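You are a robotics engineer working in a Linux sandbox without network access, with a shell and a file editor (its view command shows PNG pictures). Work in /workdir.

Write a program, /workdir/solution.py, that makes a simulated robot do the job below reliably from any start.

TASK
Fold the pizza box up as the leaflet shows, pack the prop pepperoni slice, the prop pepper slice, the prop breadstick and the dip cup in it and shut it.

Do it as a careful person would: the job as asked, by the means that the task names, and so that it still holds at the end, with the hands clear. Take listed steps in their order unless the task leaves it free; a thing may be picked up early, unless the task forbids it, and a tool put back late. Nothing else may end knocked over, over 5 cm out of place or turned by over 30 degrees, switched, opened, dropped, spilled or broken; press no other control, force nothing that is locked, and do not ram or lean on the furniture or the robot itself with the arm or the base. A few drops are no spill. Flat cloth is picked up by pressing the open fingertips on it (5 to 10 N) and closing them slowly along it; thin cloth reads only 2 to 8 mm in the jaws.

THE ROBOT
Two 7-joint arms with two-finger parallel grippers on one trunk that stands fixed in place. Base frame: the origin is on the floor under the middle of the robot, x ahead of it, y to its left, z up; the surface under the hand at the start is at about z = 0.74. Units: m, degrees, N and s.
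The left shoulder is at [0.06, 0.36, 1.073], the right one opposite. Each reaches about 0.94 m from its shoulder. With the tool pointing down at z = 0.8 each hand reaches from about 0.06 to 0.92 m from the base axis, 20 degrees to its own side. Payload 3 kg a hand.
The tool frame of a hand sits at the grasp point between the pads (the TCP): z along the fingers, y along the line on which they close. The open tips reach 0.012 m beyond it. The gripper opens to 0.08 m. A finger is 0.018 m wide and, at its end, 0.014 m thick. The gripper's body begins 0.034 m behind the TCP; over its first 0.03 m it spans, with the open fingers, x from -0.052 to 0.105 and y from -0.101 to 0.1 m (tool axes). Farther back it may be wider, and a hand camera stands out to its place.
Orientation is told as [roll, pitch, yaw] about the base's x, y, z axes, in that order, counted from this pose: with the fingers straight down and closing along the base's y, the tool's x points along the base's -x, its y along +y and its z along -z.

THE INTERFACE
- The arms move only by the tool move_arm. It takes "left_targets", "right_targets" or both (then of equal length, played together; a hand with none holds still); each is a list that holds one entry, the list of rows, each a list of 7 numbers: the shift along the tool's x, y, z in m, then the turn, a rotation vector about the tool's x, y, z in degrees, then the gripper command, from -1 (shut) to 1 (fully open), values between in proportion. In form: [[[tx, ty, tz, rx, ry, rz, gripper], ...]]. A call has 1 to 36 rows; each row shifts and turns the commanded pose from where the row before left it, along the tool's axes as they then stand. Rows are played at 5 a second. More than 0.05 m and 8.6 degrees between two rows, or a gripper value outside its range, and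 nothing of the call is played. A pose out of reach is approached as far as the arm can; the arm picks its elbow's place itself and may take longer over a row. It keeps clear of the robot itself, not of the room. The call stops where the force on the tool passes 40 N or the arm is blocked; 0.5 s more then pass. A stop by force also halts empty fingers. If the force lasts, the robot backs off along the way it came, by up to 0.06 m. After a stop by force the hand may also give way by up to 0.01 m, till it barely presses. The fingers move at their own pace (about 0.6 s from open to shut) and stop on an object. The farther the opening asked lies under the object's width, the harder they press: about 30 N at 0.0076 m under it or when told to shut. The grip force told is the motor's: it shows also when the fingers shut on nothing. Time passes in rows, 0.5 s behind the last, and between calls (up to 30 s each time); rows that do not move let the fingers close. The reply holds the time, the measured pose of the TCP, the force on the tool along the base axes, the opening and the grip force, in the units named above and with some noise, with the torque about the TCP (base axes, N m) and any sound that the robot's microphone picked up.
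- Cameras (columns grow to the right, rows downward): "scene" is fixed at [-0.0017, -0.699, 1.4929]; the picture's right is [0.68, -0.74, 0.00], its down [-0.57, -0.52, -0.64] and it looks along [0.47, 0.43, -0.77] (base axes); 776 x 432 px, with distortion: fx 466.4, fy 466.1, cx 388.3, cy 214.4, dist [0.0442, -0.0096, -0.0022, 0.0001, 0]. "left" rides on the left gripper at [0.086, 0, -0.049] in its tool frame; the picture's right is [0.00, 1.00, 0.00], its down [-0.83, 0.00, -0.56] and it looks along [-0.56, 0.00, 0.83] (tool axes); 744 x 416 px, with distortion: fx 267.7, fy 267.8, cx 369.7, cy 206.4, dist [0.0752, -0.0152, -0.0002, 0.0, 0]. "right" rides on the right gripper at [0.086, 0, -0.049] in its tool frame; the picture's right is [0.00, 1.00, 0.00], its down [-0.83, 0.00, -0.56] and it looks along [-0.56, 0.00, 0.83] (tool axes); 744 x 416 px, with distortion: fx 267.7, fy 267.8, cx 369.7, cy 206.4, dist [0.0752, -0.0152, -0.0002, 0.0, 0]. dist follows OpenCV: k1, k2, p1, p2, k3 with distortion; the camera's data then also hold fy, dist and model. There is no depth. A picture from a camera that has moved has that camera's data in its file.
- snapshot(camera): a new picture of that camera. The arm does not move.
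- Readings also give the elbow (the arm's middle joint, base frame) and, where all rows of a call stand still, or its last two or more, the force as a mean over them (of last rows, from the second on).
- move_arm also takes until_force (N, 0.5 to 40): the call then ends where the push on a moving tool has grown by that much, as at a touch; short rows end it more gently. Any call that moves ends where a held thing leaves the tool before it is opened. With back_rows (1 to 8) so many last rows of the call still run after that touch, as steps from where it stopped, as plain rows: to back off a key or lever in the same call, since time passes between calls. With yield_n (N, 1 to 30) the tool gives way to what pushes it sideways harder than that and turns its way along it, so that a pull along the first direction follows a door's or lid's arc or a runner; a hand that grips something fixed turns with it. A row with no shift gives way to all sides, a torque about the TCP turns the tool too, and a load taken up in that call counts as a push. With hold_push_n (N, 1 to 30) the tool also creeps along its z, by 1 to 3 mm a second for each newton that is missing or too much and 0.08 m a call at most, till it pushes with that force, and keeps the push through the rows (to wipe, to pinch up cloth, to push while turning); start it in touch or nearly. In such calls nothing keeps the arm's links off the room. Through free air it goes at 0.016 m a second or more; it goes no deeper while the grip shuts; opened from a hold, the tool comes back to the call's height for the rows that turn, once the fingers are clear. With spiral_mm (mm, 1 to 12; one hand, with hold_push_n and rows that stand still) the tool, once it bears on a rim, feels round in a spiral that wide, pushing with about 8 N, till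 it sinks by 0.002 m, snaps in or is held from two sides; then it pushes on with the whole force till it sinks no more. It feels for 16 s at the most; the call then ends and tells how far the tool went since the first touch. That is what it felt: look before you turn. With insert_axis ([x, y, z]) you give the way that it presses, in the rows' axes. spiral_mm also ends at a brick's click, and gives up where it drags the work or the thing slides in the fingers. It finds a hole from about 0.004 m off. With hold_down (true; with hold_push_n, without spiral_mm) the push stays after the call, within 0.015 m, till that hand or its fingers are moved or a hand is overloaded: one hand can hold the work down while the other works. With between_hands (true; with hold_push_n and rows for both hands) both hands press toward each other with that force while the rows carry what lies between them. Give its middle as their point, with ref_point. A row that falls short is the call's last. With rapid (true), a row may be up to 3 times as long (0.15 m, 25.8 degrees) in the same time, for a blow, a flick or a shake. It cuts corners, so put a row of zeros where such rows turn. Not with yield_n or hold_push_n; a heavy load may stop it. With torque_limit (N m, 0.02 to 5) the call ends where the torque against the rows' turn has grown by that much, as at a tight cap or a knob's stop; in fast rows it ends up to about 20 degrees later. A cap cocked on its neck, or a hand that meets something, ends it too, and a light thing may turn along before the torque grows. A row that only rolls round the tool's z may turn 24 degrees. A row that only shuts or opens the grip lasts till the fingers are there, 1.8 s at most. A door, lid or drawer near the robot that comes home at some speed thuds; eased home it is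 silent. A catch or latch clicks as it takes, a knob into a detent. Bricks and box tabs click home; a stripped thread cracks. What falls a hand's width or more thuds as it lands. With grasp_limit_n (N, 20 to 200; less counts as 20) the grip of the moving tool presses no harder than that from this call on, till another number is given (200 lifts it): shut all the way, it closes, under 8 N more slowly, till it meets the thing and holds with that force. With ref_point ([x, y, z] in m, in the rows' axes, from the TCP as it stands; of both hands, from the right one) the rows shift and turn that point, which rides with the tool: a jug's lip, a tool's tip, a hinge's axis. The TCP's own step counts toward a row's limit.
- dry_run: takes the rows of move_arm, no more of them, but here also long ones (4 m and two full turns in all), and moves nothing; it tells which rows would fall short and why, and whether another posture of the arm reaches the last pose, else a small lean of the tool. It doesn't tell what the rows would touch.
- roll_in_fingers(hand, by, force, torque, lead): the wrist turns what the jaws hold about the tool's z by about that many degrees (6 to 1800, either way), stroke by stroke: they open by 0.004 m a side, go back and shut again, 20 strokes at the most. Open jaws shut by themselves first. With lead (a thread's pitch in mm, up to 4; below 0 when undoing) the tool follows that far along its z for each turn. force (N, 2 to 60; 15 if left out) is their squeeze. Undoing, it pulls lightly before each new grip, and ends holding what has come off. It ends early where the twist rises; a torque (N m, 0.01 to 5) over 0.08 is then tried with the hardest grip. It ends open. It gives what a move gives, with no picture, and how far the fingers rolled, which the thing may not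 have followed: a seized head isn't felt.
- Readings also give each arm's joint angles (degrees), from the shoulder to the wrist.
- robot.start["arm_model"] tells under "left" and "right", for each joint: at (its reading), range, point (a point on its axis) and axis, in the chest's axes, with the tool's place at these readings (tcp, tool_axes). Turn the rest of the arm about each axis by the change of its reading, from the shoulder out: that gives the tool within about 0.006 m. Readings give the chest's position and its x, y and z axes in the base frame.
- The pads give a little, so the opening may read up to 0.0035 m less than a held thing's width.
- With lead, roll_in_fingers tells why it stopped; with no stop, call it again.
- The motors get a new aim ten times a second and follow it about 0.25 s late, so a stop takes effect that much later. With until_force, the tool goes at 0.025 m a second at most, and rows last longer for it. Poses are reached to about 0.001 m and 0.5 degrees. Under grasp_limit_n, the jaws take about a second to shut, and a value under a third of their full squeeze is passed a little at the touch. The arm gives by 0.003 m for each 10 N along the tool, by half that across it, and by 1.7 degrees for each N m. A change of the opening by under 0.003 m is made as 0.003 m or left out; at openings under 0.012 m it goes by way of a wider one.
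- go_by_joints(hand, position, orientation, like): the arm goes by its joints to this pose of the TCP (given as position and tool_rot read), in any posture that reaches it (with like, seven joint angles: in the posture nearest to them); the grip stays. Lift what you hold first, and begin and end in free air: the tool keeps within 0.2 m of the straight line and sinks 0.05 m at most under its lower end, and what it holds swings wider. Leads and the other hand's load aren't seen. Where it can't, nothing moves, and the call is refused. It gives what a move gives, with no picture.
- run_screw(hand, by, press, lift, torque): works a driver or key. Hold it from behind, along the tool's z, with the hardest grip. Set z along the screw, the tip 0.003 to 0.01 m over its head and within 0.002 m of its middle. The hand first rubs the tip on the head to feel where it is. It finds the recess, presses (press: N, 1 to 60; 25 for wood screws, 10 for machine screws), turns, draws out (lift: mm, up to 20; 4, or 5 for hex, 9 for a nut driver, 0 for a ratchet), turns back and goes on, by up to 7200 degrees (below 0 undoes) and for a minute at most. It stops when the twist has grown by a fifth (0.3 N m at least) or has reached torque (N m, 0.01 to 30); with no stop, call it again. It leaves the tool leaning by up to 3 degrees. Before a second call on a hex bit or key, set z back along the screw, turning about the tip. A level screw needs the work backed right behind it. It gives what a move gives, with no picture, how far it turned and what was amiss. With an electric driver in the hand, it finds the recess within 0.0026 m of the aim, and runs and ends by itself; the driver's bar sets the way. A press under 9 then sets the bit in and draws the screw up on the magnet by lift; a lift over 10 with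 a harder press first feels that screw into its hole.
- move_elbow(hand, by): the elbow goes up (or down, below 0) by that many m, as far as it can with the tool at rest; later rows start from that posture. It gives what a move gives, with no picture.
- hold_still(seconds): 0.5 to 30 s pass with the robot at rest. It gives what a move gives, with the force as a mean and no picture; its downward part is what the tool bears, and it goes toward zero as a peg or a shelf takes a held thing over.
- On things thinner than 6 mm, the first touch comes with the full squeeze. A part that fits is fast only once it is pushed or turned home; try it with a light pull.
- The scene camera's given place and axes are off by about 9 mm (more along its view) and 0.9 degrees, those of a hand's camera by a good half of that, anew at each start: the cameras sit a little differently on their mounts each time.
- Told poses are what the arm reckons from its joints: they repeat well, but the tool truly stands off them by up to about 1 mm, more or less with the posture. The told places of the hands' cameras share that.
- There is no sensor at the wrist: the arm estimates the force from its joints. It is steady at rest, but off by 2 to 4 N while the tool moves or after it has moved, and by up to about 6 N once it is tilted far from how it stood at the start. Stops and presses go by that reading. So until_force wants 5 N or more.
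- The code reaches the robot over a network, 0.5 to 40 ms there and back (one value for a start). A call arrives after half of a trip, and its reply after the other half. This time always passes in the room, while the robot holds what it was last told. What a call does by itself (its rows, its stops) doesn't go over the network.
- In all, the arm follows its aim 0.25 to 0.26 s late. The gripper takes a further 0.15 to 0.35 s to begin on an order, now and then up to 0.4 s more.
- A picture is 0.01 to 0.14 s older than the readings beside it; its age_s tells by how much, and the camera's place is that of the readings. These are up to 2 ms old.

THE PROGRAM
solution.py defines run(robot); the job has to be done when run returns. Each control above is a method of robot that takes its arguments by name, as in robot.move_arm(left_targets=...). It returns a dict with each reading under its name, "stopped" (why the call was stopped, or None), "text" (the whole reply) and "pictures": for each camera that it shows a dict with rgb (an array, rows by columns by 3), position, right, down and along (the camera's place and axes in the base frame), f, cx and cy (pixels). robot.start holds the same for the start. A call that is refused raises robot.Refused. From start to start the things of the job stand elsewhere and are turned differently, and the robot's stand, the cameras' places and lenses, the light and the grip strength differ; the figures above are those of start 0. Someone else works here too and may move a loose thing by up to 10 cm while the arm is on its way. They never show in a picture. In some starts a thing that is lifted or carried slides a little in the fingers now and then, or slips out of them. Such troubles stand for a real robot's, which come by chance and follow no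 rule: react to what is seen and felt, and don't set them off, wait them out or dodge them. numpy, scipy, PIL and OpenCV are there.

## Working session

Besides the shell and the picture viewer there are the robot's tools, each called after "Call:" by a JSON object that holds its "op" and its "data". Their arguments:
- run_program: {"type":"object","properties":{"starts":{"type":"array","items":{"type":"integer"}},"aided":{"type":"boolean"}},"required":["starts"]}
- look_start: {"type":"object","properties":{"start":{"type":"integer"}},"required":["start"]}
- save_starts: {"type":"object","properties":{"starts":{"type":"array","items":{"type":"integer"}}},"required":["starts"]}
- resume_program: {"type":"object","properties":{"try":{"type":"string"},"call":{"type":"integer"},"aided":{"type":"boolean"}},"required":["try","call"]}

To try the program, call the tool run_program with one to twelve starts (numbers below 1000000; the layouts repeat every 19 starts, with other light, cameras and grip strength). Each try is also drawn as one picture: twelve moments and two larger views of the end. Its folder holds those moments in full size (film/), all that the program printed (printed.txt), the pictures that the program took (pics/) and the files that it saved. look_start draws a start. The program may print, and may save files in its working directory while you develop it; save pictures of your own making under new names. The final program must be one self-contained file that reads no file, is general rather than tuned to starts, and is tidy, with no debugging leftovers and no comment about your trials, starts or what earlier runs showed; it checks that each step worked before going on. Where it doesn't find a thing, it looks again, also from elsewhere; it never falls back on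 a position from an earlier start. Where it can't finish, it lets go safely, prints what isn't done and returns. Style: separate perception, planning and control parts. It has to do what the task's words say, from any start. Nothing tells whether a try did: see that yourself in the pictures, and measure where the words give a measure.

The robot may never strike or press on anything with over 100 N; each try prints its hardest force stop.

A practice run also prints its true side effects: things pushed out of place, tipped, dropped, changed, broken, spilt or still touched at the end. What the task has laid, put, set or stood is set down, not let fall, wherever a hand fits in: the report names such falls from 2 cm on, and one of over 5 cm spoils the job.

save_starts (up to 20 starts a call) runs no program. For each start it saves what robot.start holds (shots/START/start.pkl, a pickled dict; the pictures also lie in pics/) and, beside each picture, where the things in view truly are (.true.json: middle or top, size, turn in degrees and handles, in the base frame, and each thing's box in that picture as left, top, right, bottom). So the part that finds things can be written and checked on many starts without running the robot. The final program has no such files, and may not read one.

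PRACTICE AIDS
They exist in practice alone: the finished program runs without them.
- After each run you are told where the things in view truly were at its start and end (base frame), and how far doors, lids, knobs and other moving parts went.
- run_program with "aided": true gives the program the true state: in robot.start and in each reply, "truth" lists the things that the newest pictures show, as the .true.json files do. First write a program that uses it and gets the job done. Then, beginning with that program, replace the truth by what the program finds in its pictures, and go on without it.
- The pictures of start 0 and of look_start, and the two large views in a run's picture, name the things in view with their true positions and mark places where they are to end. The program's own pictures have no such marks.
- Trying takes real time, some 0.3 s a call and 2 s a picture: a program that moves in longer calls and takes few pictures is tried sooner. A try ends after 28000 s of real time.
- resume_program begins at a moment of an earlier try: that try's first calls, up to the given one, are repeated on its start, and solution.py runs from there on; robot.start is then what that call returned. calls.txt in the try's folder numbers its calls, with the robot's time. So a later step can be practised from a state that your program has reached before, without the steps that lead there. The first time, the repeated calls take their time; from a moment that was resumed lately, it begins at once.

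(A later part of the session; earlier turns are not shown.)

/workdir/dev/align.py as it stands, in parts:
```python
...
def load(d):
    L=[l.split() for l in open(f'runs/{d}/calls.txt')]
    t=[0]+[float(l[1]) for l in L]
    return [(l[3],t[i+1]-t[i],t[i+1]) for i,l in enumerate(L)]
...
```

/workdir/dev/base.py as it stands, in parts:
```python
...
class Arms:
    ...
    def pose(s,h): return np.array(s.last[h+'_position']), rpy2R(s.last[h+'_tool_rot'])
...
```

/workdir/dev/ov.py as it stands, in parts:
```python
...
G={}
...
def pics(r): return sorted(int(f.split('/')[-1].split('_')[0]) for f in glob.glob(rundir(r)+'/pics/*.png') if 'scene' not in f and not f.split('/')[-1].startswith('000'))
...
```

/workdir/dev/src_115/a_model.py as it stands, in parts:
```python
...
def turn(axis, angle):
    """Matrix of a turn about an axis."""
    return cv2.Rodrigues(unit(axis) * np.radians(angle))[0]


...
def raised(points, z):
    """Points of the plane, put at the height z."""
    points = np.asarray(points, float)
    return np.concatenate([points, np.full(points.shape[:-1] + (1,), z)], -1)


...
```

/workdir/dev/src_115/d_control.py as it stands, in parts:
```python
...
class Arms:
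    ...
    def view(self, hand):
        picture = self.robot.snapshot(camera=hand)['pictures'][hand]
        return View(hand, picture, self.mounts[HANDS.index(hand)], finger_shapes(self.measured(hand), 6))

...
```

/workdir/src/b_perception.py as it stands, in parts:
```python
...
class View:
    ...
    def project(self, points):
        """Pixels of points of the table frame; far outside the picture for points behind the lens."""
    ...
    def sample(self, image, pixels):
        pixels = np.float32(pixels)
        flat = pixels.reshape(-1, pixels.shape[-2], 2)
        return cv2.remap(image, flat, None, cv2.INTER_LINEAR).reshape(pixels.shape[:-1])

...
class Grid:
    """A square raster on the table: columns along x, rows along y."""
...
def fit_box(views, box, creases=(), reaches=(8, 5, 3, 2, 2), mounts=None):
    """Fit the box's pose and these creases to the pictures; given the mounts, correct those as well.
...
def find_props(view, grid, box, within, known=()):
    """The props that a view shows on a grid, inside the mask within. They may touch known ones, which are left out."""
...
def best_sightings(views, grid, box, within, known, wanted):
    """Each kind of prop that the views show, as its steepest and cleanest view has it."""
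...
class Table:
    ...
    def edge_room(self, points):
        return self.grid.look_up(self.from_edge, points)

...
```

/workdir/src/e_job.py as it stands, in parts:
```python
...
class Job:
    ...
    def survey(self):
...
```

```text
truly, at the start (base frame, m): pizza box middle [0.685, -0.244, 0.741], turned 178.0 degrees; prop pepperoni slice middle [0.575, 0.172, 0.751], turned 49.0 degrees; pizza box inside top [0.684, -0.246, 0.743], turned 178.0 degrees; prop pepper slice middle [0.8, 0.257, 0.751], turned 114.0 degrees; prop breadstick middle [0.674, 0.01, 0.751], turned -90.0 degrees; dip cup middle [0.775, 0.165, 0.753], turned -28.0 degrees; pizza box right side middle [0.567, -0.24, 0.741], turned to 0.0 degrees (shut 90.0, open 0.0); pizza box right front ear middle [0.572, -0.118, 0.741], turned to -0.0 degrees (shut 90.0, open 0.0); pizza box front wall middle [0.689, -0.122, 0.741], turned to -0.0 degrees (shut 90.0, open 0.0); pizza box right back ear middle [0.563, -0.362, 0.741], turned to 0.0 degrees (shut 90.0, open 0.0); pizza box wall top middle [0.69, -0.093, 0.741], turned to -0.0 degrees (shut 90.0, open 0.0); pizza box back wall middle [0.68, -0.366, 0.741], turned to -0.0 degrees (shut 90.0, open 0.0); pizza box inner wall middle [0.691, -0.064, 0.741], turned to 0.0 degrees (shut 90.0, open 0.0); pizza box left side middle [0.802, -0.248, 0.741], turned to 0.0 degrees (shut 90.0, open 0.0); pizza box left front ear middle [0.806, -0.126, 0.741], turned to -0.0 degrees (shut 90.0, open 0.0); pizza box left back ear middle [0.797, -0.37, 0.741], turned to 0.0 degrees (shut 90.0, open 0.0)
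truly, at the end (base frame, m): pizza box middle [0.492, 0.095, 0.741], turned -178.0 degrees; pizza box wall top middle [0.488, 0.188, 0.793], turned to 84.8 degrees (shut 90.0, open 0.0); pizza box front wall middle [0.488, 0.191, 0.767], turned to 89.5 degrees (shut 90.0, open 0.0); pizza box inner wall middle [0.489, 0.184, 0.768], turned to 94.8 degrees (shut 90.0, open 0.0); pizza box lid flap middle [0.489, 0.18, 0.765], turned to 85.1 degrees (shut 90.0, open 0.0); pizza box lid middle [0.492, 0.088, 0.789], turned to 94.2 degrees (shut 90.0, open 0.0); pizza box right side middle [0.4, 0.091, 0.767], turned to 89.6 degrees (shut 90.0, open 0.0); pizza box right lid wing middle [0.407, 0.087, 0.769], turned to 94.9 degrees (shut 90.0, open 0.0); pizza box left side middle [0.583, 0.098, 0.767], turned to 89.6 degrees (shut 90.0, open 0.0); pizza box right back ear middle [0.432, -0.001, 0.767], turned to 89.5 degrees (shut 90.0, open 0.0); pizza box back wall middle [0.495, -0.003, 0.767], turned to 87.8 degrees (shut 90.0, open 0.0)
truly, parts that move: pizza box right side turns from 90 (shut) to 0 (open) degrees: 0 at the start, 0 to 142.8 on the way, 89.6 at the end; pizza box right front ear turns from 90 (shut) to 0 (open) degrees: -0 at the start, -18.6 to 148.3 on the way, 89.6 at the end; pizza box front wall turns from 90 (shut) to 0 (open) degrees: -0 at the start, -0 to 91.2 on the way, 89.5 at the end; pizza box right back ear turns from 90 (shut) to 0 (open) degrees: 0 at the start, -18.5 to 149.9 on the way, 89.5 at the end; pizza box wall top turns from 90 (shut) to 0 (open) degrees: -0 at the start, -0.1 to 97.9 on the way, 84.8 at the end; pizza box back wall turns from 90 (shut) to 0 (open) degrees: -0 at the start, -0.8 to 90.5 on the way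, 87.8 at the end; pizza box inner wall turns from 90 (shut) to 0 (open) degrees: 0 at the start, 0 to 108.4 on the way, 94.8 at the end; pizza box left side turns from 90 (shut) to 0 (open) degrees: 0 at the start, 0 to 146.2 on the way, 89.6 at the end
pack the pepper slice: the prop is not where it was seen
The box is folded, packed and shut.

start 222: the program ran to its end; ended at 930 s after 474 calls; force stops 0; side effects: none; picture: runs/125_start222/film.png
truly, at the start (base frame, m): pizza box middle [0.43, -0.162, 0.741], turned -170.0 degrees; prop pepperoni slice middle [0.478, 0.301, 0.751], turned 151.0 degrees; pizza box inside top [0.431, -0.164, 0.743], turned -170.0 degrees; prop pepper slice middle [0.555, 0.113, 0.751], turned 15.0 degrees; prop breadstick middle [0.75, 0.205, 0.751], turned 164.0 degrees; dip cup middle [0.747, 0.051, 0.753], turned -28.0 degrees; pizza box left back ear middle [0.566, -0.263, 0.741], turned to 0.0 degrees (shut 90.0, open 0.0); pizza box left side middle [0.546, -0.142, 0.741], turned to 0.0 degrees (shut 90.0, open 0.0); leaflet middle [0.806, -0.277, 0.873], turned -97.0 degrees; pizza box back wall middle [0.451, -0.282, 0.741], turned to -0.0 degrees (shut 90.0, open 0.0); pizza box left lid wing middle [0.576, -0.384, 0.741], turned to 0.0 degrees (shut 90.0, open 0.0); pizza box left front ear middle [0.526, -0.022, 0.741], turned to -0.0 degrees (shut 90.0, open 0.0); pizza box lid middle [0.47, -0.398, 0.741], turned to 0.0 degrees (shut 90.0, open 0.0); pizza box front wall middle [0.41, -0.041, 0.741], turned to -0.0 degrees (shut 90.0, open 0.0); pizza box wall top middle [0.405, -0.013, 0.741], turned to -0.0 degrees (shut 90.0, open 0.0); pizza box right back ear middle [0.335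, -0.301, 0.741], turned to 0.0 degrees (shut 90.0, open 0.0)
truly, at the end (base frame, m): pizza box middle [0.441, 0.092, 0.741], turned -178.0 degrees; pizza box wall top middle [0.438, 0.185, 0.793], turned to 85.6 degrees (shut 90.0, open 0.0); pizza box right front ear middle [0.375, 0.183, 0.767], turned to 89.6 degrees (shut 90.0, open 0.0); pizza box front wall middle [0.438, 0.188, 0.767], turned to 89.5 degrees (shut 90.0, open 0.0); pizza box inner wall middle [0.438, 0.181, 0.768], turned to 93.6 degrees (shut 90.0, open 0.0); pizza box lid flap middle [0.438, 0.177, 0.767], turned to 86.1 degrees (shut 90.0, open 0.0); pizza box lid middle [0.441, 0.085, 0.79], turned to 93.7 degrees (shut 90.0, open 0.0); pizza box right lid wing middle [0.355, 0.085, 0.77], turned to 93.8 degrees (shut 90.0, open 0.0); pizza box right side middle [0.349, 0.089, 0.767], turned to 89.6 degrees (shut 90.0, open 0.0); pizza box left side middle [0.532, 0.094, 0.767], turned to 89.6 degrees (shut 90.0, open 0.0); pizza box right back ear middle [0.38, -0.004, 0.767], turned to 89.4 degrees (shut 90.0, open 0.0); pizza box back wall middle [0.443, -0.006, 0.767], turned to 87.6 degrees (shut 90.0, open 0.0)
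truly, parts that move: pizza box left back ear turns from 90 (shut) to 0 (open) degrees: 0 at the start, -27.9 to 148.4 on the way, 89.4 at the end; pizza box left side turns from 90 (shut) to 0 (open) degrees: 0 at the start, -0.1 to 146.7 on the way, 89.6 at the end; pizza box back wall turns from 90 (shut) to 0 (open) degrees: -0 at the start, -0.9 to 90.5 on the way, 87.6 at the end; pizza box left lid wing turns from 90 (shut) to 0 (open) degrees: 0 at the start, 0 to 157.1 on the way, 93.5 at the end; pizza box left front ear turns from 90 (shut) to 0 (open) degrees: -0 at the start, -27.9 to 149.8 on the way, 89.6 at the end; pizza box lid turns from 90 (shut) to 0 (open) degrees: 0 at the start, -1.5 to 93.9 on the way, 93.7 at the end; pizza box front wall turns from 90 (shut) to 0 (open) degrees: -0 at the start, -0 to 91.2 on the way, 89.5 at the end; pizza box wall top turns from 90 (shut) to 0 (open) degrees: -0 at the start, -0 to 97.8 on the way, 85.6 at the end
The box is folded, packed and shut.

start 223: the program ran to its end; ended at 1000 s after 531 calls; force stops 0; side effects: none; picture: runs/125_start223/film.png
truly, at the start (base frame, m): pizza box middle [0.553, -0.274, 0.741], turned -168.0 degrees; prop pepperoni slice middle [0.317, 0.085, 0.751], turned 63.0 degrees; pizza box inside top [0.553, -0.275, 0.743], turned -168.0 degrees; prop pepper slice middle [0.488, 0.118, 0.751], turned -142.0 degrees; prop breadstick middle [0.586, -0.014, 0.751], turned 108.0 degrees; dip cup middle [0.635, 0.218, 0.753], turned 138.0 degrees; pizza box right side middle [0.438, -0.297, 0.741], turned to 0.0 degrees (shut 90.0, open 0.0); pizza box front wall middle [0.528, -0.154, 0.741], turned to -0.0 degrees (shut 90.0, open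 0.0); pizza box right front ear middle [0.414, -0.177, 0.741], turned to -0.0 degrees (shut 90.0, open 0.0); pizza box wall top middle [0.523, -0.126, 0.741], turned to -0.0 degrees (shut 90.0, open 0.0); pizza box back wall middle [0.577, -0.393, 0.741], turned to -0.0 degrees (shut 90.0, open 0.0); pizza box left side middle [0.668, -0.25, 0.741], turned to 0.0 degrees (shut 90.0, open 0.0); pizza box inner wall middle [0.517, -0.098, 0.741], turned to 0.0 degrees (shut 90.0, open 0.0); pizza box right back ear middle [0.462, -0.416, 0.741], turned to 0.0 degrees (shut 90.0, open 0.0); pizza box left front ear middle [0.643, -0.13, 0.741], turned to -0.0 degrees (shut 90.0, open 0.0); pizza box left back ear middle [0.692, -0.37, 0.741], turned to 0.0 degrees (shut 90.0, open 0.0)
truly, at the end (base frame, m): pizza box middle [0.488, 0.095, 0.741], turned -178.0 degrees; pizza box wall top middle [0.486, 0.189, 0.793], turned to 86.4 degrees (shut 90.0, open 0.0); pizza box right front ear middle [0.423, 0.187, 0.767], turned to 89.6 degrees (shut 90.0, open 0.0); pizza box front wall middle [0.485, 0.192, 0.767], turned to 89.5 degrees (shut 90.0, open 0.0); pizza box inner wall middle [0.486, 0.185, 0.768], turned to 92.8 degrees (shut 90.0, open 0.0); pizza box lid flap middle [0.486, 0.181, 0.765], turned to 85.4 degrees (shut 90.0, open 0.0); pizza box lid middle [0.489, 0.088, 0.789], turned to 94.4 degrees (shut 90.0, open 0.0); pizza box right side middle [0.397, 0.093, 0.767], turned to 89.6 degrees (shut 90.0, open 0.0); pizza box right lid wing middle [0.404, 0.089, 0.769], turned to 95.3 degrees (shut 90.0, open 0.0); pizza box left side middle [0.58, 0.098, 0.767], turned to 89.6 degrees (shut 90.0, open 0.0); pizza box right back ear middle [0.428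, 0.0, 0.767], turned to 89.5 degrees (shut 90.0, open 0.0); pizza box back wall middle [0.492, -0.002, 0.767], turned to 87.7 degrees (shut 90.0, open 0.0)
truly, parts that move: pizza box right side turns from 90 (shut) to 0 (open) degrees: 0 at the start, 0 to 142.2 on the way, 89.6 at the end; pizza box front wall turns from 90 (shut) to 0 (open) degrees: -0 at the start, -0 to 91.2 on the way, 89.5 at the end; pizza box right front ear turns from 90 (shut) to 0 (open) degrees: -0 at the start, -16.8 to 149.4 on the way, 89.6 at the end; pizza box wall top turns from 90 (shut) to 0 (open) degrees: -0 at the start, -0 to 98.2 on the way, 86.4 at the end; pizza box back wall turns from 90 (shut) to 0 (open) degrees: -0 at the start, -0.9 to 90.5 on the way, 87.7 at the end; pizza box left side turns from 90 (shut) to 0 (open) degrees: 0 at the start, -0.1 to 146.9 on the way, 89.6 at the end; pizza box inner wall turns from 90 (shut) to 0 (open) degrees: 0 at the start, 0 to 108.9 on the way, 92.8 at the end; pizza box right back ear turns from 90 (shut) to 0 (open) degrees: 0 at the start, -16.7 to 149.1 on the way, 89.5 at the end
The box is folded, packed and shut.
```

```bash
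cd /workdir && sed -n 55,70p src/e_job.py; cat > dev/t211.py <<'E'
import sys; sys.path.insert(0,'/workdir/dev')
from ov import *
r='125:211'; print(pics(r))
m,box,tb,views=survey(r); print(box.pose,m)
print(fit_box(views,box,reaches=(3,2))[1])
ims=[v.rgb[...,::-1] for v in views]
cv2.imwrite('/workdir/v/a.png',np.vstack([np.hstack(ims[i:i+2]) for i in (0,2,4)]))
E
python dev/t211.py; grep -n "^def \|^class " src/b_perception.py
```

```text
    def notice(self, views, wanted='', grid=Grid((550, 50), 560, 1.5)):
        """Take note of the props not yet packed that the views show; is the wanted one among them?

        It may lie against another or, if it is a slice, face down.
        """
        def search(known):
            seen = best_sightings(views, grid, self.box, self.table.edge_room(grid.points) > 4, known, wanted)
            if 'slice' in seen and 'slice' in wanted:
                seen.setdefault(wanted, seen['slice']._replace(kind=wanted))
            for kind in (seen.keys() & KINDS.keys()) - self.packed:
                self.props[kind] = seen[kind]
                self.in_sight.add(kind)
            return wanted in seen

        return search([self.props[kind] for kind in self.packed]) or bool(wanted) and search(self.others(wanted))

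[4, 5, 12, 13, 17, 18, 24, 25, 29, 30, 35, 36, 44, 45, 51, 52, 57, 58]
[616.8 -94.   -4.4] [[-1.   0.3 -0.1  0.1  0.2 -0.2]
 [ 1.4  2.1  3.2  0.2  0.1 -0.5]]
0.9318826868495743
14:class View:
73:class Grid:
110:class EdgeModel:
184:def measure_edges(view, edges, reach):
206:def edge_slopes(view, box, edges, creases):
223:def fit_box(views, box, creases=(), reaches=(8, 5, 3, 2, 2), mounts=None):
261:def agreement(views, box, only=None):
272:def covers_table(views, box, only):
280:def search_creases(views, box, crease, guesses):
286:def search_box(views, box, reach, turns, step=6.0):
313:def fit_prop(view, outline, is_cut, prop):
330:def name_slice(view, prop):
339:def find_props(view, grid, box, within, known=()):
373:def find_cup_on_card(view, box, is_missed):
398:def filled_share(view, prop):
406:def best_sightings(views, grid, box, within, known, wanted):
420:class Table:
```

View /workdir/v/a.png

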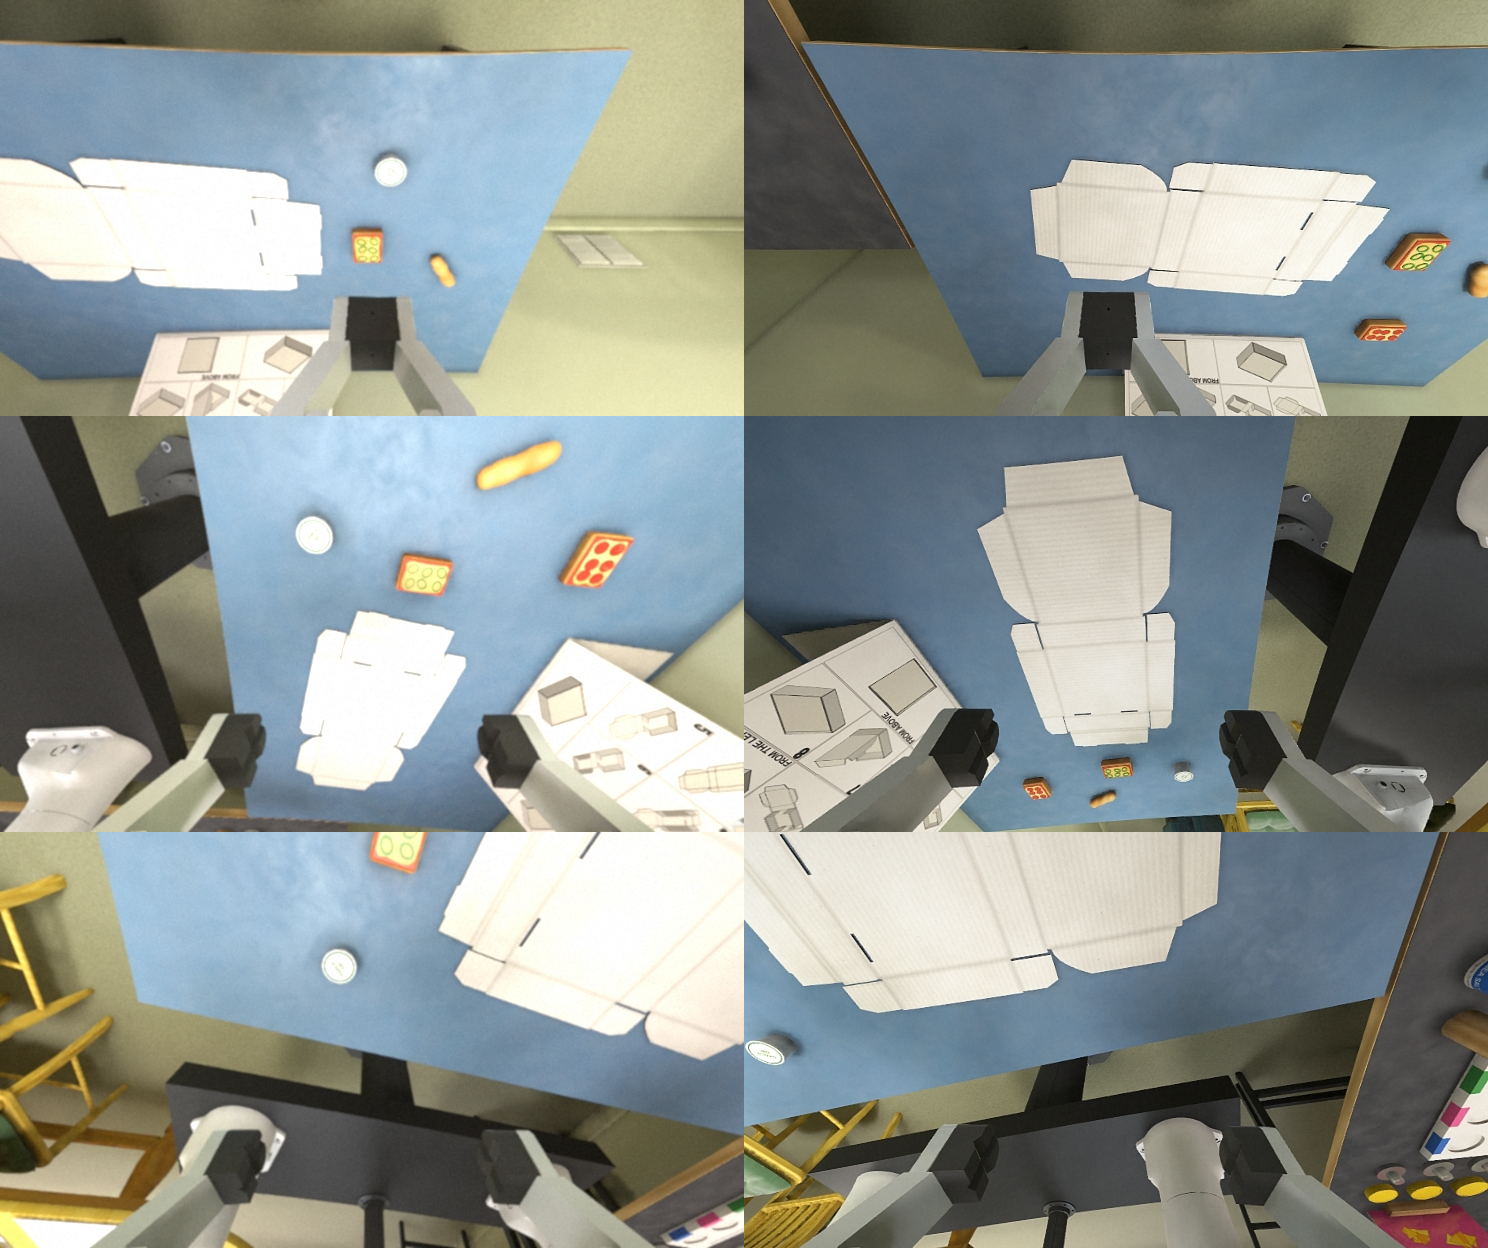

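```bash
cd /workdir && sed -n 14,108p src/b_perception.py; sed -n 303,420p src/b_perception.py
```

```text
class View:
    """A picture of a hand camera. mount is that camera's error of place and axes, shared by its views."""

    def __init__(self, hand, picture, mount, fingers):
        self.hand, self.mount = hand, mount
        self.told_position = np.asarray(picture['position']) * 1000 - TABLE_ORIGIN
        told = np.column_stack([picture['right'], picture['down'], picture['along']])
        self.told_axes = Rotation.from_matrix(told).as_matrix()
        self.focal = np.array([picture['f'], picture.get('fy', picture['f'])])
        self.centre = np.array([picture['cx'], picture['cy']])
        self.distortion = picture.get('dist', np.zeros(5))
        rgb = np.float32(picture['rgb'])
        self.red = rgb[..., 0].copy()
        self.usable = np.ones(self.red.shape, np.float32)
        for finger in fingers:
            outline = cv2.convexHull(np.int32(self.project(finger)))
            cv2.fillConvexPoly(self.usable, outline, 0)
        soft = cv2.blur(rgb, (3, 3)) + 4
        tint, greenness = np.log(soft[..., 2] / soft[..., 0]), np.log(soft[..., 1] / soft[..., 0])
        table = (self.usable > 0) & (tint > np.percentile(tint[self.usable > 0], 98) - 0.12)
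        self.tint, self.greenness = tint - np.median(tint[table]), greenness - np.median(greenness[table])

    @property
    def position(self):
        return self.told_position + self.told_axes @ self.mount[:3]

    @property
    def axes(self):
        return self.told_axes @ cv2.Rodrigues(np.radians(self.mount[3:]))[0]

    def project(self, points):
        """Pixels of points of the table frame; far outside the picture for points behind the lens."""
        local = (points - self.position) @ self.axes
        depth = np.maximum(local[..., 2], 1e-3)
        x, y = local[..., 0] / depth, local[..., 1] / depth
        r = np.minimum(x * x + y * y, 3.5)
        k1, k2, p1, p2, k3 = self.distortion
        scale = 1 + r * (k1 + r * (k2 + r * k3))
        x, y = np.clip(x, -9, 9), np.clip(y, -9, 9)
        bent = np.stack([x * scale + 2 * p1 * x * y + p2 * (r + 2 * x * x),
                         y * scale + p1 * (r + 2 * y * y) + 2 * p2 * x * y], -1)
        return bent * self.focal + self.centre

    def sample(self, image, pixels):
        pixels = np.float32(pixels)
        flat = pixels.reshape(-1, pixels.shape[-2], 2)
        return cv2.remap(image, flat, None, cv2.INTER_LINEAR).reshape(pixels.shape[:-1])

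    def from_above(self, grid):
        """The tint, and where it is seen, over a grid on the table."""
        pixels = self.project(raised(grid.points, 0))
        return self.sample(self.tint, pixels), self.sample(self.usable, pixels) > 0.99

    def on_table(self, points):
        """Where points seem to lie on the table, seen from this camera."""
        eye = self.position
        return eye[:2] + (points[:, :2] - eye[:2]) * (eye[2] / np.maximum(eye[2] - points[:, 2:], 30))


class Grid:
    """A square raster on the table: columns along x, rows along y."""

    def __init__(self, middle, reach, step):
        self.step = step
        ticks = step * np.arange(-int(reach / step), int(reach / step) + 1)
        self.points = np.stack(np.meshgrid(ticks + middle[0], ticks + middle[1]), -1)
        self.shape = self.points.shape[:2]

    def cells(self, points):
        return (np.asarray(points)[..., :2] - self.points[0, 0]) / self.step

    def places(self, cells):
        return cells * self.step + self.points[0, 0]

    def paint(self, shapes):
        """Mask of the convex hulls of these sets of points."""
        mask = np.zeros(self.shape, np.uint8)
        for shape in shapes:
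            cv2.fillConvexPoly(mask, cv2.convexHull(np.int32(self.cells(shape) * 16)), 1, shift=4)
        return mask

    def grown(self, mask, by):
        size = 2 * int(round(by / self.step)) + 1
        return cv2.dilate(np.uint8(mask), cv2.getStructuringElement(cv2.MORPH_ELLIPSE, (size, size)))

    def distance(self, mask):
        """Distance of each cell from the mask."""
        return cv2.distanceTransform(np.uint8(mask == 0), cv2.DIST_L2, 5) * self.step

    def look_up(self, image, points):
        column, row = np.moveaxis(np.int32(np.round(self.cells(points))), -1, 0)
        return image[np.clip(row, 0, self.shape[0] - 1), np.clip(column, 0, self.shape[1] - 1)]


# --- The box: its outline is searched from above, then its edges are fitted ---------------
        best = max(best, (top, box.pose + [*shift, angle]), key=lambda b: b[0])
    return box.moved_to(best[1])


# --- The props and the table ------------------------------------------------------------

CUP_TOP, CUP_RING = 26, 19.5
BEARINGS = np.array([heading(a)[:2] for a in range(0, 360, 3)]).T


def fit_prop(view, outline, is_cut, prop):
    """Lay the outline of a prop over one seen from above. Where that is cut off, the prop may reach beyond it."""
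    extents = outline @ BEARINGS
    extent, is_whole = extents.max(0), ~is_cut[extents.argmax(0)]

    def misfit(guess):
        swell = guess[3]
        gaps = (view.on_table(prop._replace(pose=guess[:3]).hull) @ BEARINGS).max(0) + swell - extent
        return np.append(np.where(is_whole, gaps, np.minimum(gaps, 0)), 5 * swell)

    middle, _, angle = cv2.minAreaRect(np.float32(outline))
    best = min((least_squares(misfit, [*middle, angle + extra, 0], max_nfev=20)
                for extra in range(0, 360 if prop.tumbled else 180, 90)), key=lambda fit: fit.cost)
    error = np.sqrt(np.sum(best.fun ** 2) / is_whole.sum()) if is_whole.mean() > 0.4 else np.inf
    return prop._replace(pose=best.x[:3], misfit=error)


def name_slice(view, prop):
    """Tell the slices apart by their topping: green rings or red discs. One that lies face down has no name."""
    topping = np.array([(x, y, prop.z + 16) for x in np.arange(-20, 21, 1.0) for y in np.arange(-29, 30, 1.0)])
    pixels = view.project(topping @ turn(Z, prop.pose[2]).T + raised(prop.pose[:2], 0))
    low, quarter, high = np.percentile(view.sample(view.greenness, pixels), [8, 25, 92])
    kind, least_contrast = ('pepper slice', 0.1) if quarter > PEPPER_GREEN else ('pepperoni slice', 0.3)
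    return prop._replace(kind=kind if high - low > least_contrast else 'slice')


def find_props(view, grid, box, within, known=()):
    """The props that a view shows on a grid, inside the mask within. They may touch known ones, which are left out."""
    tint, usable = view.from_above(grid)
    food = usable & within & (tint < FOOD_TINT)
    card = grid.paint([view.on_table(c) for c in box.corners()])
    near_card = grid.grown(card, 6) > 0
    pale = usable & within & (tint < TABLE_TINT) & ~near_card
    taken = grid.grown(grid.paint([view.on_table(prop.hull) for prop in known]), 7)
    props = []
    for kinds, mask, left_out in ((('pepper slice', 'breadstick'), food, taken > 0),
                                  (('dip cup',), pale, grid.grown(food, 5) > 0)):
        mask = cv2.morphologyEx(np.uint8(mask & ~left_out), cv2.MORPH_OPEN, np.ones((5, 5), np.uint8))
        for contour in cv2.findContours(mask, cv2.RETR_EXTERNAL, cv2.CHAIN_APPROX_NONE)[0]:
            if not 700 < cv2.contourArea(contour) * grid.step ** 2 < 12000:
                continue
            outline = grid.places(contour[:, 0])
            blob = grid.paint([outline])
            ring = grid.grown(blob, 8) > grid.grown(blob, 4)
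            if not usable[ring].all() or np.mean((within & ((tint > TABLE_TINT) | near_card | left_out))[ring]) < 0.6:
                continue
            if 'dip cup' not in kinds and np.median(tint[blob > 0]) > SHADE_TINT:
                continue
            on_card = card[blob > 0].mean() > 0.6
            options = [Prop(kind, None, z=CARD * on_card) for kind in kinds]
            if 'dip cup' in kinds and np.mean(tint[ring] > TABLE_TINT) > 0.8:
                options += [Prop('dip cup', None, tumbled=way) for way in TUMBLED_CUP]
            is_cut = grid.look_up(grid.grown(left_out, 4), outline) > 0
            prop = min((fit_prop(view, outline, is_cut, option) for option in options),
                       key=lambda fit: fit.misfit + 0.5 * bool(fit.tumbled))
            if prop.misfit < (4 if on_card else 2.5):
                props.append(name_slice(view, prop) if 'slice' in prop.kind else prop)
    return props


def find_cup_on_card(view, box, is_missed):
    """The cup, in a list, where a steep enough view shows it on or beside the white card.

    It shows by the dark ring on its lid. One that is missed may lie upside down, and show by its bright round bottom.
    """
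    grid = Grid(box.to_table(BLANK_MIDDLE), 320, 1.0)
    pixels = view.project(raised(grid.points, CUP_TOP + CARD))
    red = view.sample(view.red, pixels) * view.sample(view.usable, pixels)
    rings, discs = [], []
    for way in BEARINGS.T[::8]:
        inner, ring, outer = (cv2.warpAffine(red, np.column_stack([np.eye(2), -radius * way]), grid.shape)
                              for radius in (CUP_RING - 3.5, CUP_RING, CUP_RING + 2.5))
        rings.append((np.minimum(inner, outer) - ring) / (inner + 20))
        discs.append((inner - np.maximum(ring, outer)) / (inner + 20))
    card, bottom = grid.paint(box.corners()), grid.paint(box.corners()[:1])
    bare_bottom = 1 - grid.grown((bottom == 0) | (view.sample(view.tint, pixels) < FOOD_TINT), 14)
    steep = np.linalg.norm(grid.points - view.position[:2], axis=2) < 1.5 * (view.position[2] - CUP_TOP)
    for contrasts, area, least, tumbled in ((rings, grid.grown(card, 40), 0.04, None),
                                            (discs, bare_bottom * is_missed, 0.08, 'on its lid')):
        _, contrast, _, cell = cv2.minMaxLoc(np.sort(contrasts, 0)[3] * area * steep)
        if contrast > least:
            return [Prop('dip cup', np.append(grid.places(np.array(cell)), 0), 2.5, CARD * card[cell[::-1]], tumbled)]
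    return []


def filled_share(view, prop):
    """How much of the place where a prop should stand shows something other than the table."""
    grid = Grid(prop.pose, 110, 1.5)
    tint, usable = view.from_above(grid)
    inside = usable & (grid.grown(1 - grid.paint([view.on_table(prop.hull)]), 5) == 0)
    return np.sum(tint[inside] < TABLE_TINT) / max(1, inside.sum())


def best_sightings(views, grid, box, within, known, wanted):
    """Each kind of prop that the views show, as its steepest and cleanest view has it."""
    found = [(view, find_props(view, grid, box, within, known)) for view in views]
    if not any(prop.kind == 'dip cup' for _, props in found for prop in props):
        found += [(view, find_cup_on_card(view, box, wanted == 'dip cup')) for view in views]
    sightings = [(np.linalg.norm(view.position[:2] - prop.pose[:2]) + 150 * prop.misfit, prop)
                 for view, props in found for prop in props]
    best = {}
    for _, prop in sorted(sightings, key=lambda sighting: sighting[0]):
        if all(np.linalg.norm(prop.pose[:2] - other.pose[:2]) > 25 for other in [*best.values(), *known]):
            best.setdefault(prop.kind, prop)
    return best


class Table:
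```

```bash
cd /workdir && cat >> dev/t211.py <<'E'
grid=Grid((550,50),560,1.5); within=tb.edge_room(grid.points)>4
allv=[load(r,n,m,0 if i<2 else 80) for i,n in enumerate(pics(r))]
for n,v in zip(pics(r),allv):
    print(n,v.hand,[(p.kind,np.int32(p.pose).tolist(),round(float(q),2)) if not isinstance(q,tuple) else (p,q) for q,p in [x if not hasattr(x[0],'kind') else x[::-1] for x in find_props(v,grid,box,within)]])
E
python dev/t211.py 2>&1 | tail -22; ls dev/t_regress*.py; sed -n 1,40p dev/t_regress3.py
```

```text
[4, 5, 12, 13, 17, 18, 24, 25, 29, 30, 35, 36, 44, 45, 51, 52, 57, 58]
[616.8 -94.   -4.4] [[-1.   0.3 -0.1  0.1  0.2 -0.2]
 [ 1.4  2.1  3.2  0.2  0.1 -0.5]]
0.9318826868495743
Traceback (most recent call last):
  File "/workdir/dev/t211.py", line 11, in <module>
    print(n,v.hand,[(p.kind,np.int32(p.pose).tolist(),round(float(q),2)) if not isinstance(q,tuple) else (p,q) for q,p in [x if not hasattr(x[0],'kind') else x[::-1] for x in find_props(v,grid,box,within)]])
                                                                                                                   ^^^
ValueError: too many values to unpack (expected 2)
dev/t_regress.py
dev/t_regress2.py
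dev/t_regress3.py
import sys; sys.path.insert(0,'/workdir/dev')
from ov import *
tiles=[]
for r,pic,second in (('084:15',800,None),('084:15',832,'dip cup'),('084:27',966,None),('092:45',767,None),('092:38',872,'dip cup'),('092:43',254,'pepper slice')):
    d=rundir(r); log=pickle.load(open(d+'/truth.pkl','rb'))
    sts=sorted(int(f.split('_')[-1][:-4]) for f in glob.glob(d+'/state_*.pkl'))
    P=sorted(int(f.split('/')[-1].split('_')[0]) for f in glob.glob(d+'/pics/*.png'))[-len(log):]
    n,cam,truth,w=log[P.index(pic)]; st=state(r,max(s for s in sts if s<=n)); T=table(r)
    grid=Grid((550,50),560,1.5); within=T.edge_room(grid.points)>4
    v=load(r,pic,st['mounts'],w[cam+'_gripper_width']*1000)
    tr={t['name'].replace('prop ',''):Prop(t['name'].replace('prop ',''),np.array([t['centre'][0]*1000,t['centre'][1]*1000,t['yaw']]),0,t['foot_top_z'][0]*1000-740) for t in truth if t['name'].replace('prop ','') in KINDS}
    known=[tr.get(k) or Prop(*st['props'][k]) for k in (st['packed'] if not second else [j for j in KINDS if j!=second])]
    s=best_sightings([v],grid,st['box'],within,known,'dip cup')
    print(r,pic,st['packed'],{k:(q.pose,round(q.misfit,1),q.z) for k,q in s.items()},{k:(q.pose,q.z) for k,q in tr.items()})
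    im=v.rgb[...,::-1].copy()
    for q,c in [(q,(0,0,255)) for q in s.values()]+[(q,(255,0,0)) for q in known]:
        cv2.polylines(im,[cv2.convexHull(np.int32(v.project(q.hull)))],True,c,1)
    tiles.append(im)
cv2.imwrite('/workdir/v/a.png',np.vstack([np.hstack(tiles[i:i+2]) for i in (0,2,4)]))
```

```bash
cd /workdir && grep -n "PEPPER_GREEN\s*[,=]" -B3 -A3 src/*.py | head -20; cat > dev/t211.py <<'E'
import sys; sys.path.insert(0,'/workdir/dev')
from ov import *
import ov
r='125:211'
m,box,tb,views=survey(r)
grid=Grid((550,50),560,1.5); within=tb.edge_room(grid.points)>4
allv=[load(r,n,m,0 if i<2 else 80) for i,n in enumerate(pics(r))]
ns=G['name_slice']
def spy(view,prop):
    topping = np.array([(x, y, prop.z + 16) for x in np.arange(-20, 21, 1.0) for y in np.arange(-29, 30, 1.0)])
    pixels = view.project(topping @ turn(Z, prop.pose[2]).T + raised(prop.pose[:2], 0))
    print('     slice',prop.pose,np.round(np.percentile(view.sample(view.greenness, pixels), [8, 25, 92]),2).tolist(),np.median(view.sample(view.tint,pixels)).round(2))
    return ns(view,prop)
G['name_slice']=spy
for n,v in zip(pics(r),allv):
    print(n,v.hand,[(p.kind,np.int32(p.pose).tolist(),round(float(p.misfit),2)) for p in find_props(v,grid,box,within)])
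print(best_sightings(allv[:6],grid,box,within,[],''))
E
python dev/t211.py 2>&1 | tail -60
```

```text
src/b_perception.py-7-TABLE_TINT = -0.15      # log(blue / red), counted from the table's, above which a pixel is table
src/b_perception.py-8-FOOD_TINT = -0.62       # ... below which it may be one of the coloured props
src/b_perception.py-9-SHADE_TINT = -0.76      # ... below which it is not just card in the shade
src/b_perception.py:10:PEPPER_GREEN = -0.52    # log(green / red), counted likewise, that most of the pepper topping exceeds
src/b_perception.py-11-MOUNT_SPREAD = np.array([3.5, 3.5, 3.5, 0.4, 0.4, 0.4])
src/b_perception.py-12-
src/b_perception.py-13-
     slice [633.7 195.5  90.9] [-0.32, -0.23, -0.17] -0.91
4 left [('pepper slice', [633, 195, 90], 1.23), ('dip cup', [472, 229, 58], 0.7)]
     slice [864.7 262.6   2.3] [-0.98, -0.86, -0.43] -1.27
     slice [634.  200.7  91. ] [-0.45, -0.28, -0.1] -0.98
5 right [('pepperoni slice', [864, 262, 2], 0.64), ('pepper slice', [634, 200, 91], 0.62)]
     slice [860.7 254.6   2.8] [-1.08, -0.91, -0.2] -1.11
     slice [633.2 194.7  91.1] [-0.26, -0.21, -0.17] -0.77
12 left [('breadstick', [699, 344, 119], 0.61), ('pepperoni slice', [860, 254, 2], 0.67), ('slice', [633, 194, 91], 0.7), ('dip cup', [473, 229, 94], 0.68)]
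     slice [633.1 203.5  91.2] [-0.48, -0.34, -0.16] -1.1
13 right [('pepper slice', [633, 203, 91], 0.92), ('dip cup', [472, 234, 179], 0.61)]
17 left [('dip cup', [472, 229, 94], 0.72)]
18 right []
     slice [634.2 195.6  91.8] [-0.3, -0.2, -0.16] -0.87
24 left [('breadstick', [696, 345, -59], 1.24), ('pepper slice', [634, 195, 91], 1.17), ('dip cup', [473, 230, 88], 0.67)]
     slice [863.5 262.9   2. ] [-0.92, -0.8, -0.41] -1.22
25 right [('pepperoni slice', [863, 262, 1], 0.87)]
     slice [861.7 254.1   2.2] [-1.07, -0.87, -0.28] -1.15
     slice [633.9 194.   90.7] [-0.37, -0.27, -0.21] -0.93
29 left [('breadstick', [699, 344, 119], 0.55), ('pepperoni slice', [861, 254, 2], 0.74), ('pepper slice', [633, 193, 90], 1.04), ('dip cup', [473, 229, 49], 0.76)]
30 right [('dip cup', [472, 234, 179], 0.88)]
35 left [('dip cup', [472, 230, 94], 0.76)]
36 right []
     slice [633.2 195.6  89.7] [-0.34, -0.23, -0.17] -0.91
44 left [('pepper slice', [633, 195, 89], 1.2), ('dip cup', [473, 229, 181], 0.78)]
     slice [635.  201.2  91.1] [-0.39, -0.25, -0.1] -0.95
45 right [('breadstick', [698, 347, 118], 1.01), ('pepper slice', [634, 201, 91], 0.56)]
     slice [860.5 254.7   2.4] [-1.16, -1.03, -0.2] -1.22
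51 left [('pepperoni slice', [860, 254, 2], 0.5), ('dip cup', [473, 229, 178], 0.54)]
     slice [633.5 201.8  90.4] [-0.42, -0.26, -0.12] -0.96
52 right [('pepper slice', [633, 201, 90], 1.08), ('dip cup', [472, 232, 183], 0.65)]
57 left [('dip cup', [472, 229, 94], 0.55)]
58 right [('dip cup', [471, 231, 90], 0.64)]
     slice [633.7 195.5  90.9] [-0.32, -0.23, -0.17] -0.91
     slice [864.7 262.6   2.3] [-0.98, -0.86, -0.43] -1.27
     slice [634.  200.7  91. ] [-0.45, -0.28, -0.1] -0.98
     slice [860.7 254.6   2.8] [-1.08, -0.91, -0.2] -1.11
     slice [633.2 194.7  91.1] [-0.26, -0.21, -0.17] -0.77
     slice [633.1 203.5  91.2] [-0.48, -0.34, -0.16] -1.1
{'dip cup': Prop(kind='dip cup', pose=array([473.4, 229.4,  94.1]), misfit=np.float64(0.6849774820369152), z=np.float64(0.0), tumbled=None), 'breadstick': Prop(kind='breadstick', pose=array([699. , 344.6, 119.2]), misfit=np.float64(0.6145162168641308), z=np.float64(0.0), tumbled=None), 'slice': Prop(kind='slice', pose=array([633.2, 194.7,  91.1]), misfit=np.float64(0.699098136005185), z=np.float64(0.0), tumbled=None), 'pepperoni slice': Prop(kind='pepperoni slice', pose=array([860.7, 254.6,   2.8]), misfit=np.float64(0.6690352310936603), z=np.float64(0.0), tumbled=None)}
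```

```bash
cd /workdir && python - <<'E'
import glob,cv2,numpy as np
out=[]
for d in sorted(glob.glob('runs/1[0-2][0-9]_start*')):
    fs=sorted(glob.glob(d+'/pics/004_left.png'))+sorted(glob.glob(d+'/pics/005_right.png'))
    if len(fs)<2: continue
    row=[]
    for f in fs:
        im=cv2.imread(f).astype(float); t=np.log((im[...,0]+4)/(im[...,2]+4)); m=t>np.percentile(t,98)-0.12
        row.append((int(np.median(im[...,0][m])),round(float(np.median(t[m])),2)))
    out.append((row[0][0],d.split('/')[-1],row))
out.sort(); print(len(out))
for o in out[:4]+out[len(out)//2:len(out)//2+1]+out[-10:]: print(o[1:])
print(sorted((o[2][1],o[1]) for o in out)[-5:])
E
sed -n 1,98p src/c_planning.py; sed -n 114,153p src/c_planning.py; sed -n 125,200p src/e_job.py
```

```text
100
('118_start203', [(115, 0.21), (101, 0.29)])
('103_start132', [(117, 0.26), (111, 0.29)])
('104_start132', [(117, 0.26), (111, 0.29)])
('112_start167', [(121, 0.39), (140, 0.32)])
('105_start170', [(158, 0.28), (97, 0.35)])
('115_start173', [(182, 0.23), (137, 0.27)])
('117_start208', [(183, 0.42), (136, 0.45)])
('115_start178', [(184, 0.32), (152, 0.44)])
('125_start215', [(194, 0.47), (154, 0.4)])
('125_start212', [(195, 0.26), (133, 0.31)])
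('116_start5', [(197, 0.36), (146, 0.36)])
('125_start211', [(198, 0.31), (147, 0.35)])
('105_start150', [(200, 0.36), (160, 0.32)])
('118_start207', [(209, 0.49), (185, 0.4)])
('116_start3', [(216, 0.42), (158, 0.47)])
[((161, 0.37), '117_start195'), ((169, 0.36), '117_start204'), ((171, 0.32), '104_start151'), ((185, 0.4), '118_start207'), ((201, 0.41), '125_start219')]


# ======================================================================================
# Planning
# ======================================================================================

HOVER = 130.0           # fingertips at this height pass over the box and the props
OUTWARD = {'left': 1, 'right': -1}      # the way along v in which each hand leaves the other alone


def on_box(box, point, axes, opening=None, spot=(0, 0, TIP)):
    """The pose that brings a spot of the hand to a point of the box frame."""
    axes = box.axes @ axes
    return Pose(box.to_table(point) - axes @ spot, axes, opening)


def low_corner(lean, y=0.0):
    """The middle of the fingertip's rounded corner that is lowest when the hand leans toward its camera."""
    return (5 * np.sign(lean), y, TIP - CORNER)


def shifted(pose, by):
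    return pose._replace(position=pose.position + by)


def hovering(pose, height=HOVER):
    return shifted(pose, Z * max(0.0, height - (pose.position + TIP * pose.axes[:, 2])[2]))


def overhead(box):
    """The height at which the fingertips pass over the box as it stands."""
    return max(HOVER, np.vstack(box.corners())[:, 2].max() + 30)


def drawn_back(pose):
    """The pose at hovering height from which the fingers point at this one."""
    rise = hovering(pose).position[2] - pose.position[2]
    return shifted(pose, pose.axes[:, 2] * rise / pose.axes[2, 2])


def upright(hand, pose):
    return pose._replace(axes=hand_axes(hand_yaw(hand, pose.axes)))


def from_shoulder(hand, pose):
    """Where the wrist is, counted from the shoulder."""
    return pose.position - 210 * pose.axes[:, 2] - SHOULDERS[hand]


def plain_posture(hand, pose):
    """Joint angles near those with which the arm takes an upright pose with its elbow on top."""
    wrist, mirror = from_shoulder(hand, pose), -OUTWARD[hand]
    bearing = np.degrees(np.arctan2(wrist[1], wrist[0]))
    return [mirror * bearing, 0, 0, 140, 0, 45, mirror * (bearing - hand_yaw(hand, pose.axes))]


def at_ease(hand, pose):
    """The pose moved to where the arm is neither folded up tight nor stretched out."""
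    while np.linalg.norm(from_shoulder(hand, pose)[:2]) < 320:
        pose = shifted(pose, 5 * X)
    while np.linalg.norm(from_shoulder(hand, pose)) > 770:
        pose = shifted(pose, -5 * unit(from_shoulder(hand, pose) * [1, 1, 0]))
    return pose


def stretch(hand, pose):
    """How far the end of the forearm, which lies 88 mm off the hand's axis, has to be from the shoulder."""
    wrist = from_shoulder(hand, pose) @ pose.axes
    return np.hypot(np.linalg.norm(wrist[:2]) - 88, wrist[2])


def can_take(hand, pose, table):
    """Is the pose within the arm's reach, with the arm clear of the trunk and the hand of the leaflet?"""
    wrist = from_shoulder(hand, pose)
    return (np.linalg.norm(wrist[:2]) > 310 and stretch(hand, pose) < ARM_LENGTH
            and -OUTWARD[hand] * wrist[1] < 2 * wrist[0]
            and abs(hand_yaw(hand, pose.axes) - YAW_MIDDLE[hand]) < YAW_PLAY
            and table.fixed_room(np.vstack([HAND_BODY @ pose.axes.T + pose.position, *finger_shapes(pose)])).min() > 7)


def standoff(pose, table):
    """The pose drawn toward the robot until the hand can turn freely."""
    while table.fixed_room(pose.position * [1, 1, 0]) < 130 and pose.position[0] > 450:
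        pose = shifted(pose, -10 * X)
    return pose


# --- Places to look from and to work at -------------------------------------------------

def survey_poses(wide):
    """Pairs of poses whose pictures cover the table."""
    spread = 130 * wide
    return [{hand: Pose(np.array([x, y + OUTWARD[hand] * spread, 330]), hand_axes(-OUTWARD[hand] * yaw), opening)
             for hand, y in (('left', left), ('right', right))}
            for x, left, right, yaw, opening in (
                (380, 200, -330, 0, 0), (540, 260, -400, 80, OPEN), (520, 200, -330, 165, OPEN))]



def calibration_poses(box):
    """Close views of the blank from several sides, which tell a camera's error from the box's place."""
    return [{'left': on_box(box, (u, 70, z), hand_axes(-yaw), OPEN),
             'right': on_box(box, (u, -230, z), hand_axes(yaw), OPEN)}
            for u, z, yaw in ((-50, 130, 0), (0, 170, 90), (40, 140, 170))]


# The box's poses for folding the tray, for the flap and the near wing, and for all that follows.
Places = namedtuple('Places', 'tray rim lid')


def working_places(table):
    """Poses at which both arms reach the work, on the table and short of the leaflet."""
    strip = table.grid.points[np.abs(table.grid.points[:, 0, 1] + 120) < 230].reshape(-1, 2)
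    near = np.median([row[table.edge_room(row) > 0, 0].min(initial=900)
                      for row in strip.reshape(-1, table.grid.shape[1], 2)])
    far = strip[table.grid.look_up(table.fixed, strip) > 0, 0].min(initial=2000)
    tray, rim = min(max(500, near + 165), far - 280), max(495, near + 155)
    y = 95 + 1.2 * (rim - 495)
    return Places(np.array([tray, np.interp(tray, [430, 500], [0, -110]), 0]),
                  np.array([rim, y, 0]), np.array([min(rim, far - 255), y, 0]))


def working_room(box, ahead, grid):
    """Mask of the part of the table that the box and the hands will sweep at the places still ahead."""
    def area(pose, u, back, front):
        return Box(*pose).to_table([(-u, back, 0), (u, back, 0), (u, front, 0), (-u, front, 0)])

    shapes = [area(pose, *extent) for pose in ahead[-2:] for extent in ((120, -420, 130), (190, -420, -150))]
    if len(ahead) == len(Places._fields):
        shapes += [area(ahead[0], 165, -420, 175), area(ahead[0], 105, 0, 240)]
    shapes += [np.vstack(box.moved_to(box.pose + share * (ahead[0] - box.pose)).corners())
               for share in np.linspace(0, 1, 6)]
    return grid.paint(shapes)


# --- Pushing the flat blank by its edges ------------------------------------------------

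BLANK_GYRATION = 165.0
    def find_prop(self, kind):
        """Look for a prop in the tray, then all over the table."""
        for rounds in [[tray_view(self.box)]] + [survey_poses(wide) for wide in (0, 1, -0.6)]:
            if self.notice([view for poses in rounds for view in self.views_from(poses)], kind):
                return
        raise Unseen(f'the {kind} is nowhere to be seen')

    # --- Trying

    def achieve(self, what, is_done, action, creases=(), tries=4):
        """Repeat an action, which is told the number of its try, until a look shows that it is done."""
        for attempt in range(tries):
            if is_done():
                return
            try:
                action(attempt)
            except Setback as setback:
                print(f'{what}: {setback}')
                self.hands.back_off()
            self.look(*creases)
        if not is_done():
            raise Unfinished(f'could not {what}')

    def stands(self, name):
        return self.box.angles[name] > LEAST_ANGLE[name.split()[-1]]

    def front_state(self):
        curl = self.box.angles['wall top'] + self.box.angles['inner wall']
        if curl > 130 and self.stands('front wall'):
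            return 'rolled'
        return 'curled' if curl > 60 and self.box.angles['front wall'] > 30 else 'flat'

    # --- Keeping the box and the props where the hands can work

    def places_ahead(self):
        return self.places[2 if self.stands('near wing') else 1 if self.front_state() == 'rolled' else 0:]

    def others(self, kind):
        return [prop for name, prop in self.props.items() if name != kind]

    def grasp_for(self, kind, hands=HANDS):
        return plan_grasp(self.props[kind], self.box, self.others(kind), self.table, hands)

    def approach(self, kind):
        """Go above a prop, look at it from there and return its grasp."""
        for _ in range(4):
            place, grasp = self.props[kind].pose[:2], self.grasp_for(kind)
            if grasp is None:
                self.find_prop(kind)
                continue
            self.hands.go_above(grasp, self.box)
            if not self.notice([self.arms.view(grasp.hand)], kind, Grid(place, 260, 1.2)):
                self.find_prop(kind)
            elif np.linalg.norm(self.props[kind].pose[:2] - place) < 12:
                again = self.grasp_for(kind, [grasp.hand])
                if again:
                    if Rotation.from_matrix(grasp.pose.axes.T @ again.pose.axes).magnitude() > np.radians(32):
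                        self.hands.go_above(again, self.box)
                    return again
        raise Setback(f'no hand can get at the {kind}')

    def move_prop(self, grasp, goal, opening):
        prop, hand = self.props[goal.kind], grasp.hand
        pose = carried_to(grasp, prop, goal)
        height = 34 if max(self.box.angles.values()) < 10 else 64
        self.hands.pick_up(prop, grasp, height - prop.z)
        way, end = [standoff(self.arms.command[hand], self.table)], shifted(pose, (height - goal.z) * Z)
        if self.box.holds(goal):
            way.append(before_lid(self.box, way[0]))
        way.append(way_round(hand, way[-1], end, self.box, self.others(goal.kind), self.table))
        self.hands.carry(hand, way + [end])
        self.hands.set_down(hand, pose, min(OPEN, opening))
        self.props[goal.kind] = goal
        self.in_sight.discard(goal.kind)

    def park(self, kind, grasp):
```

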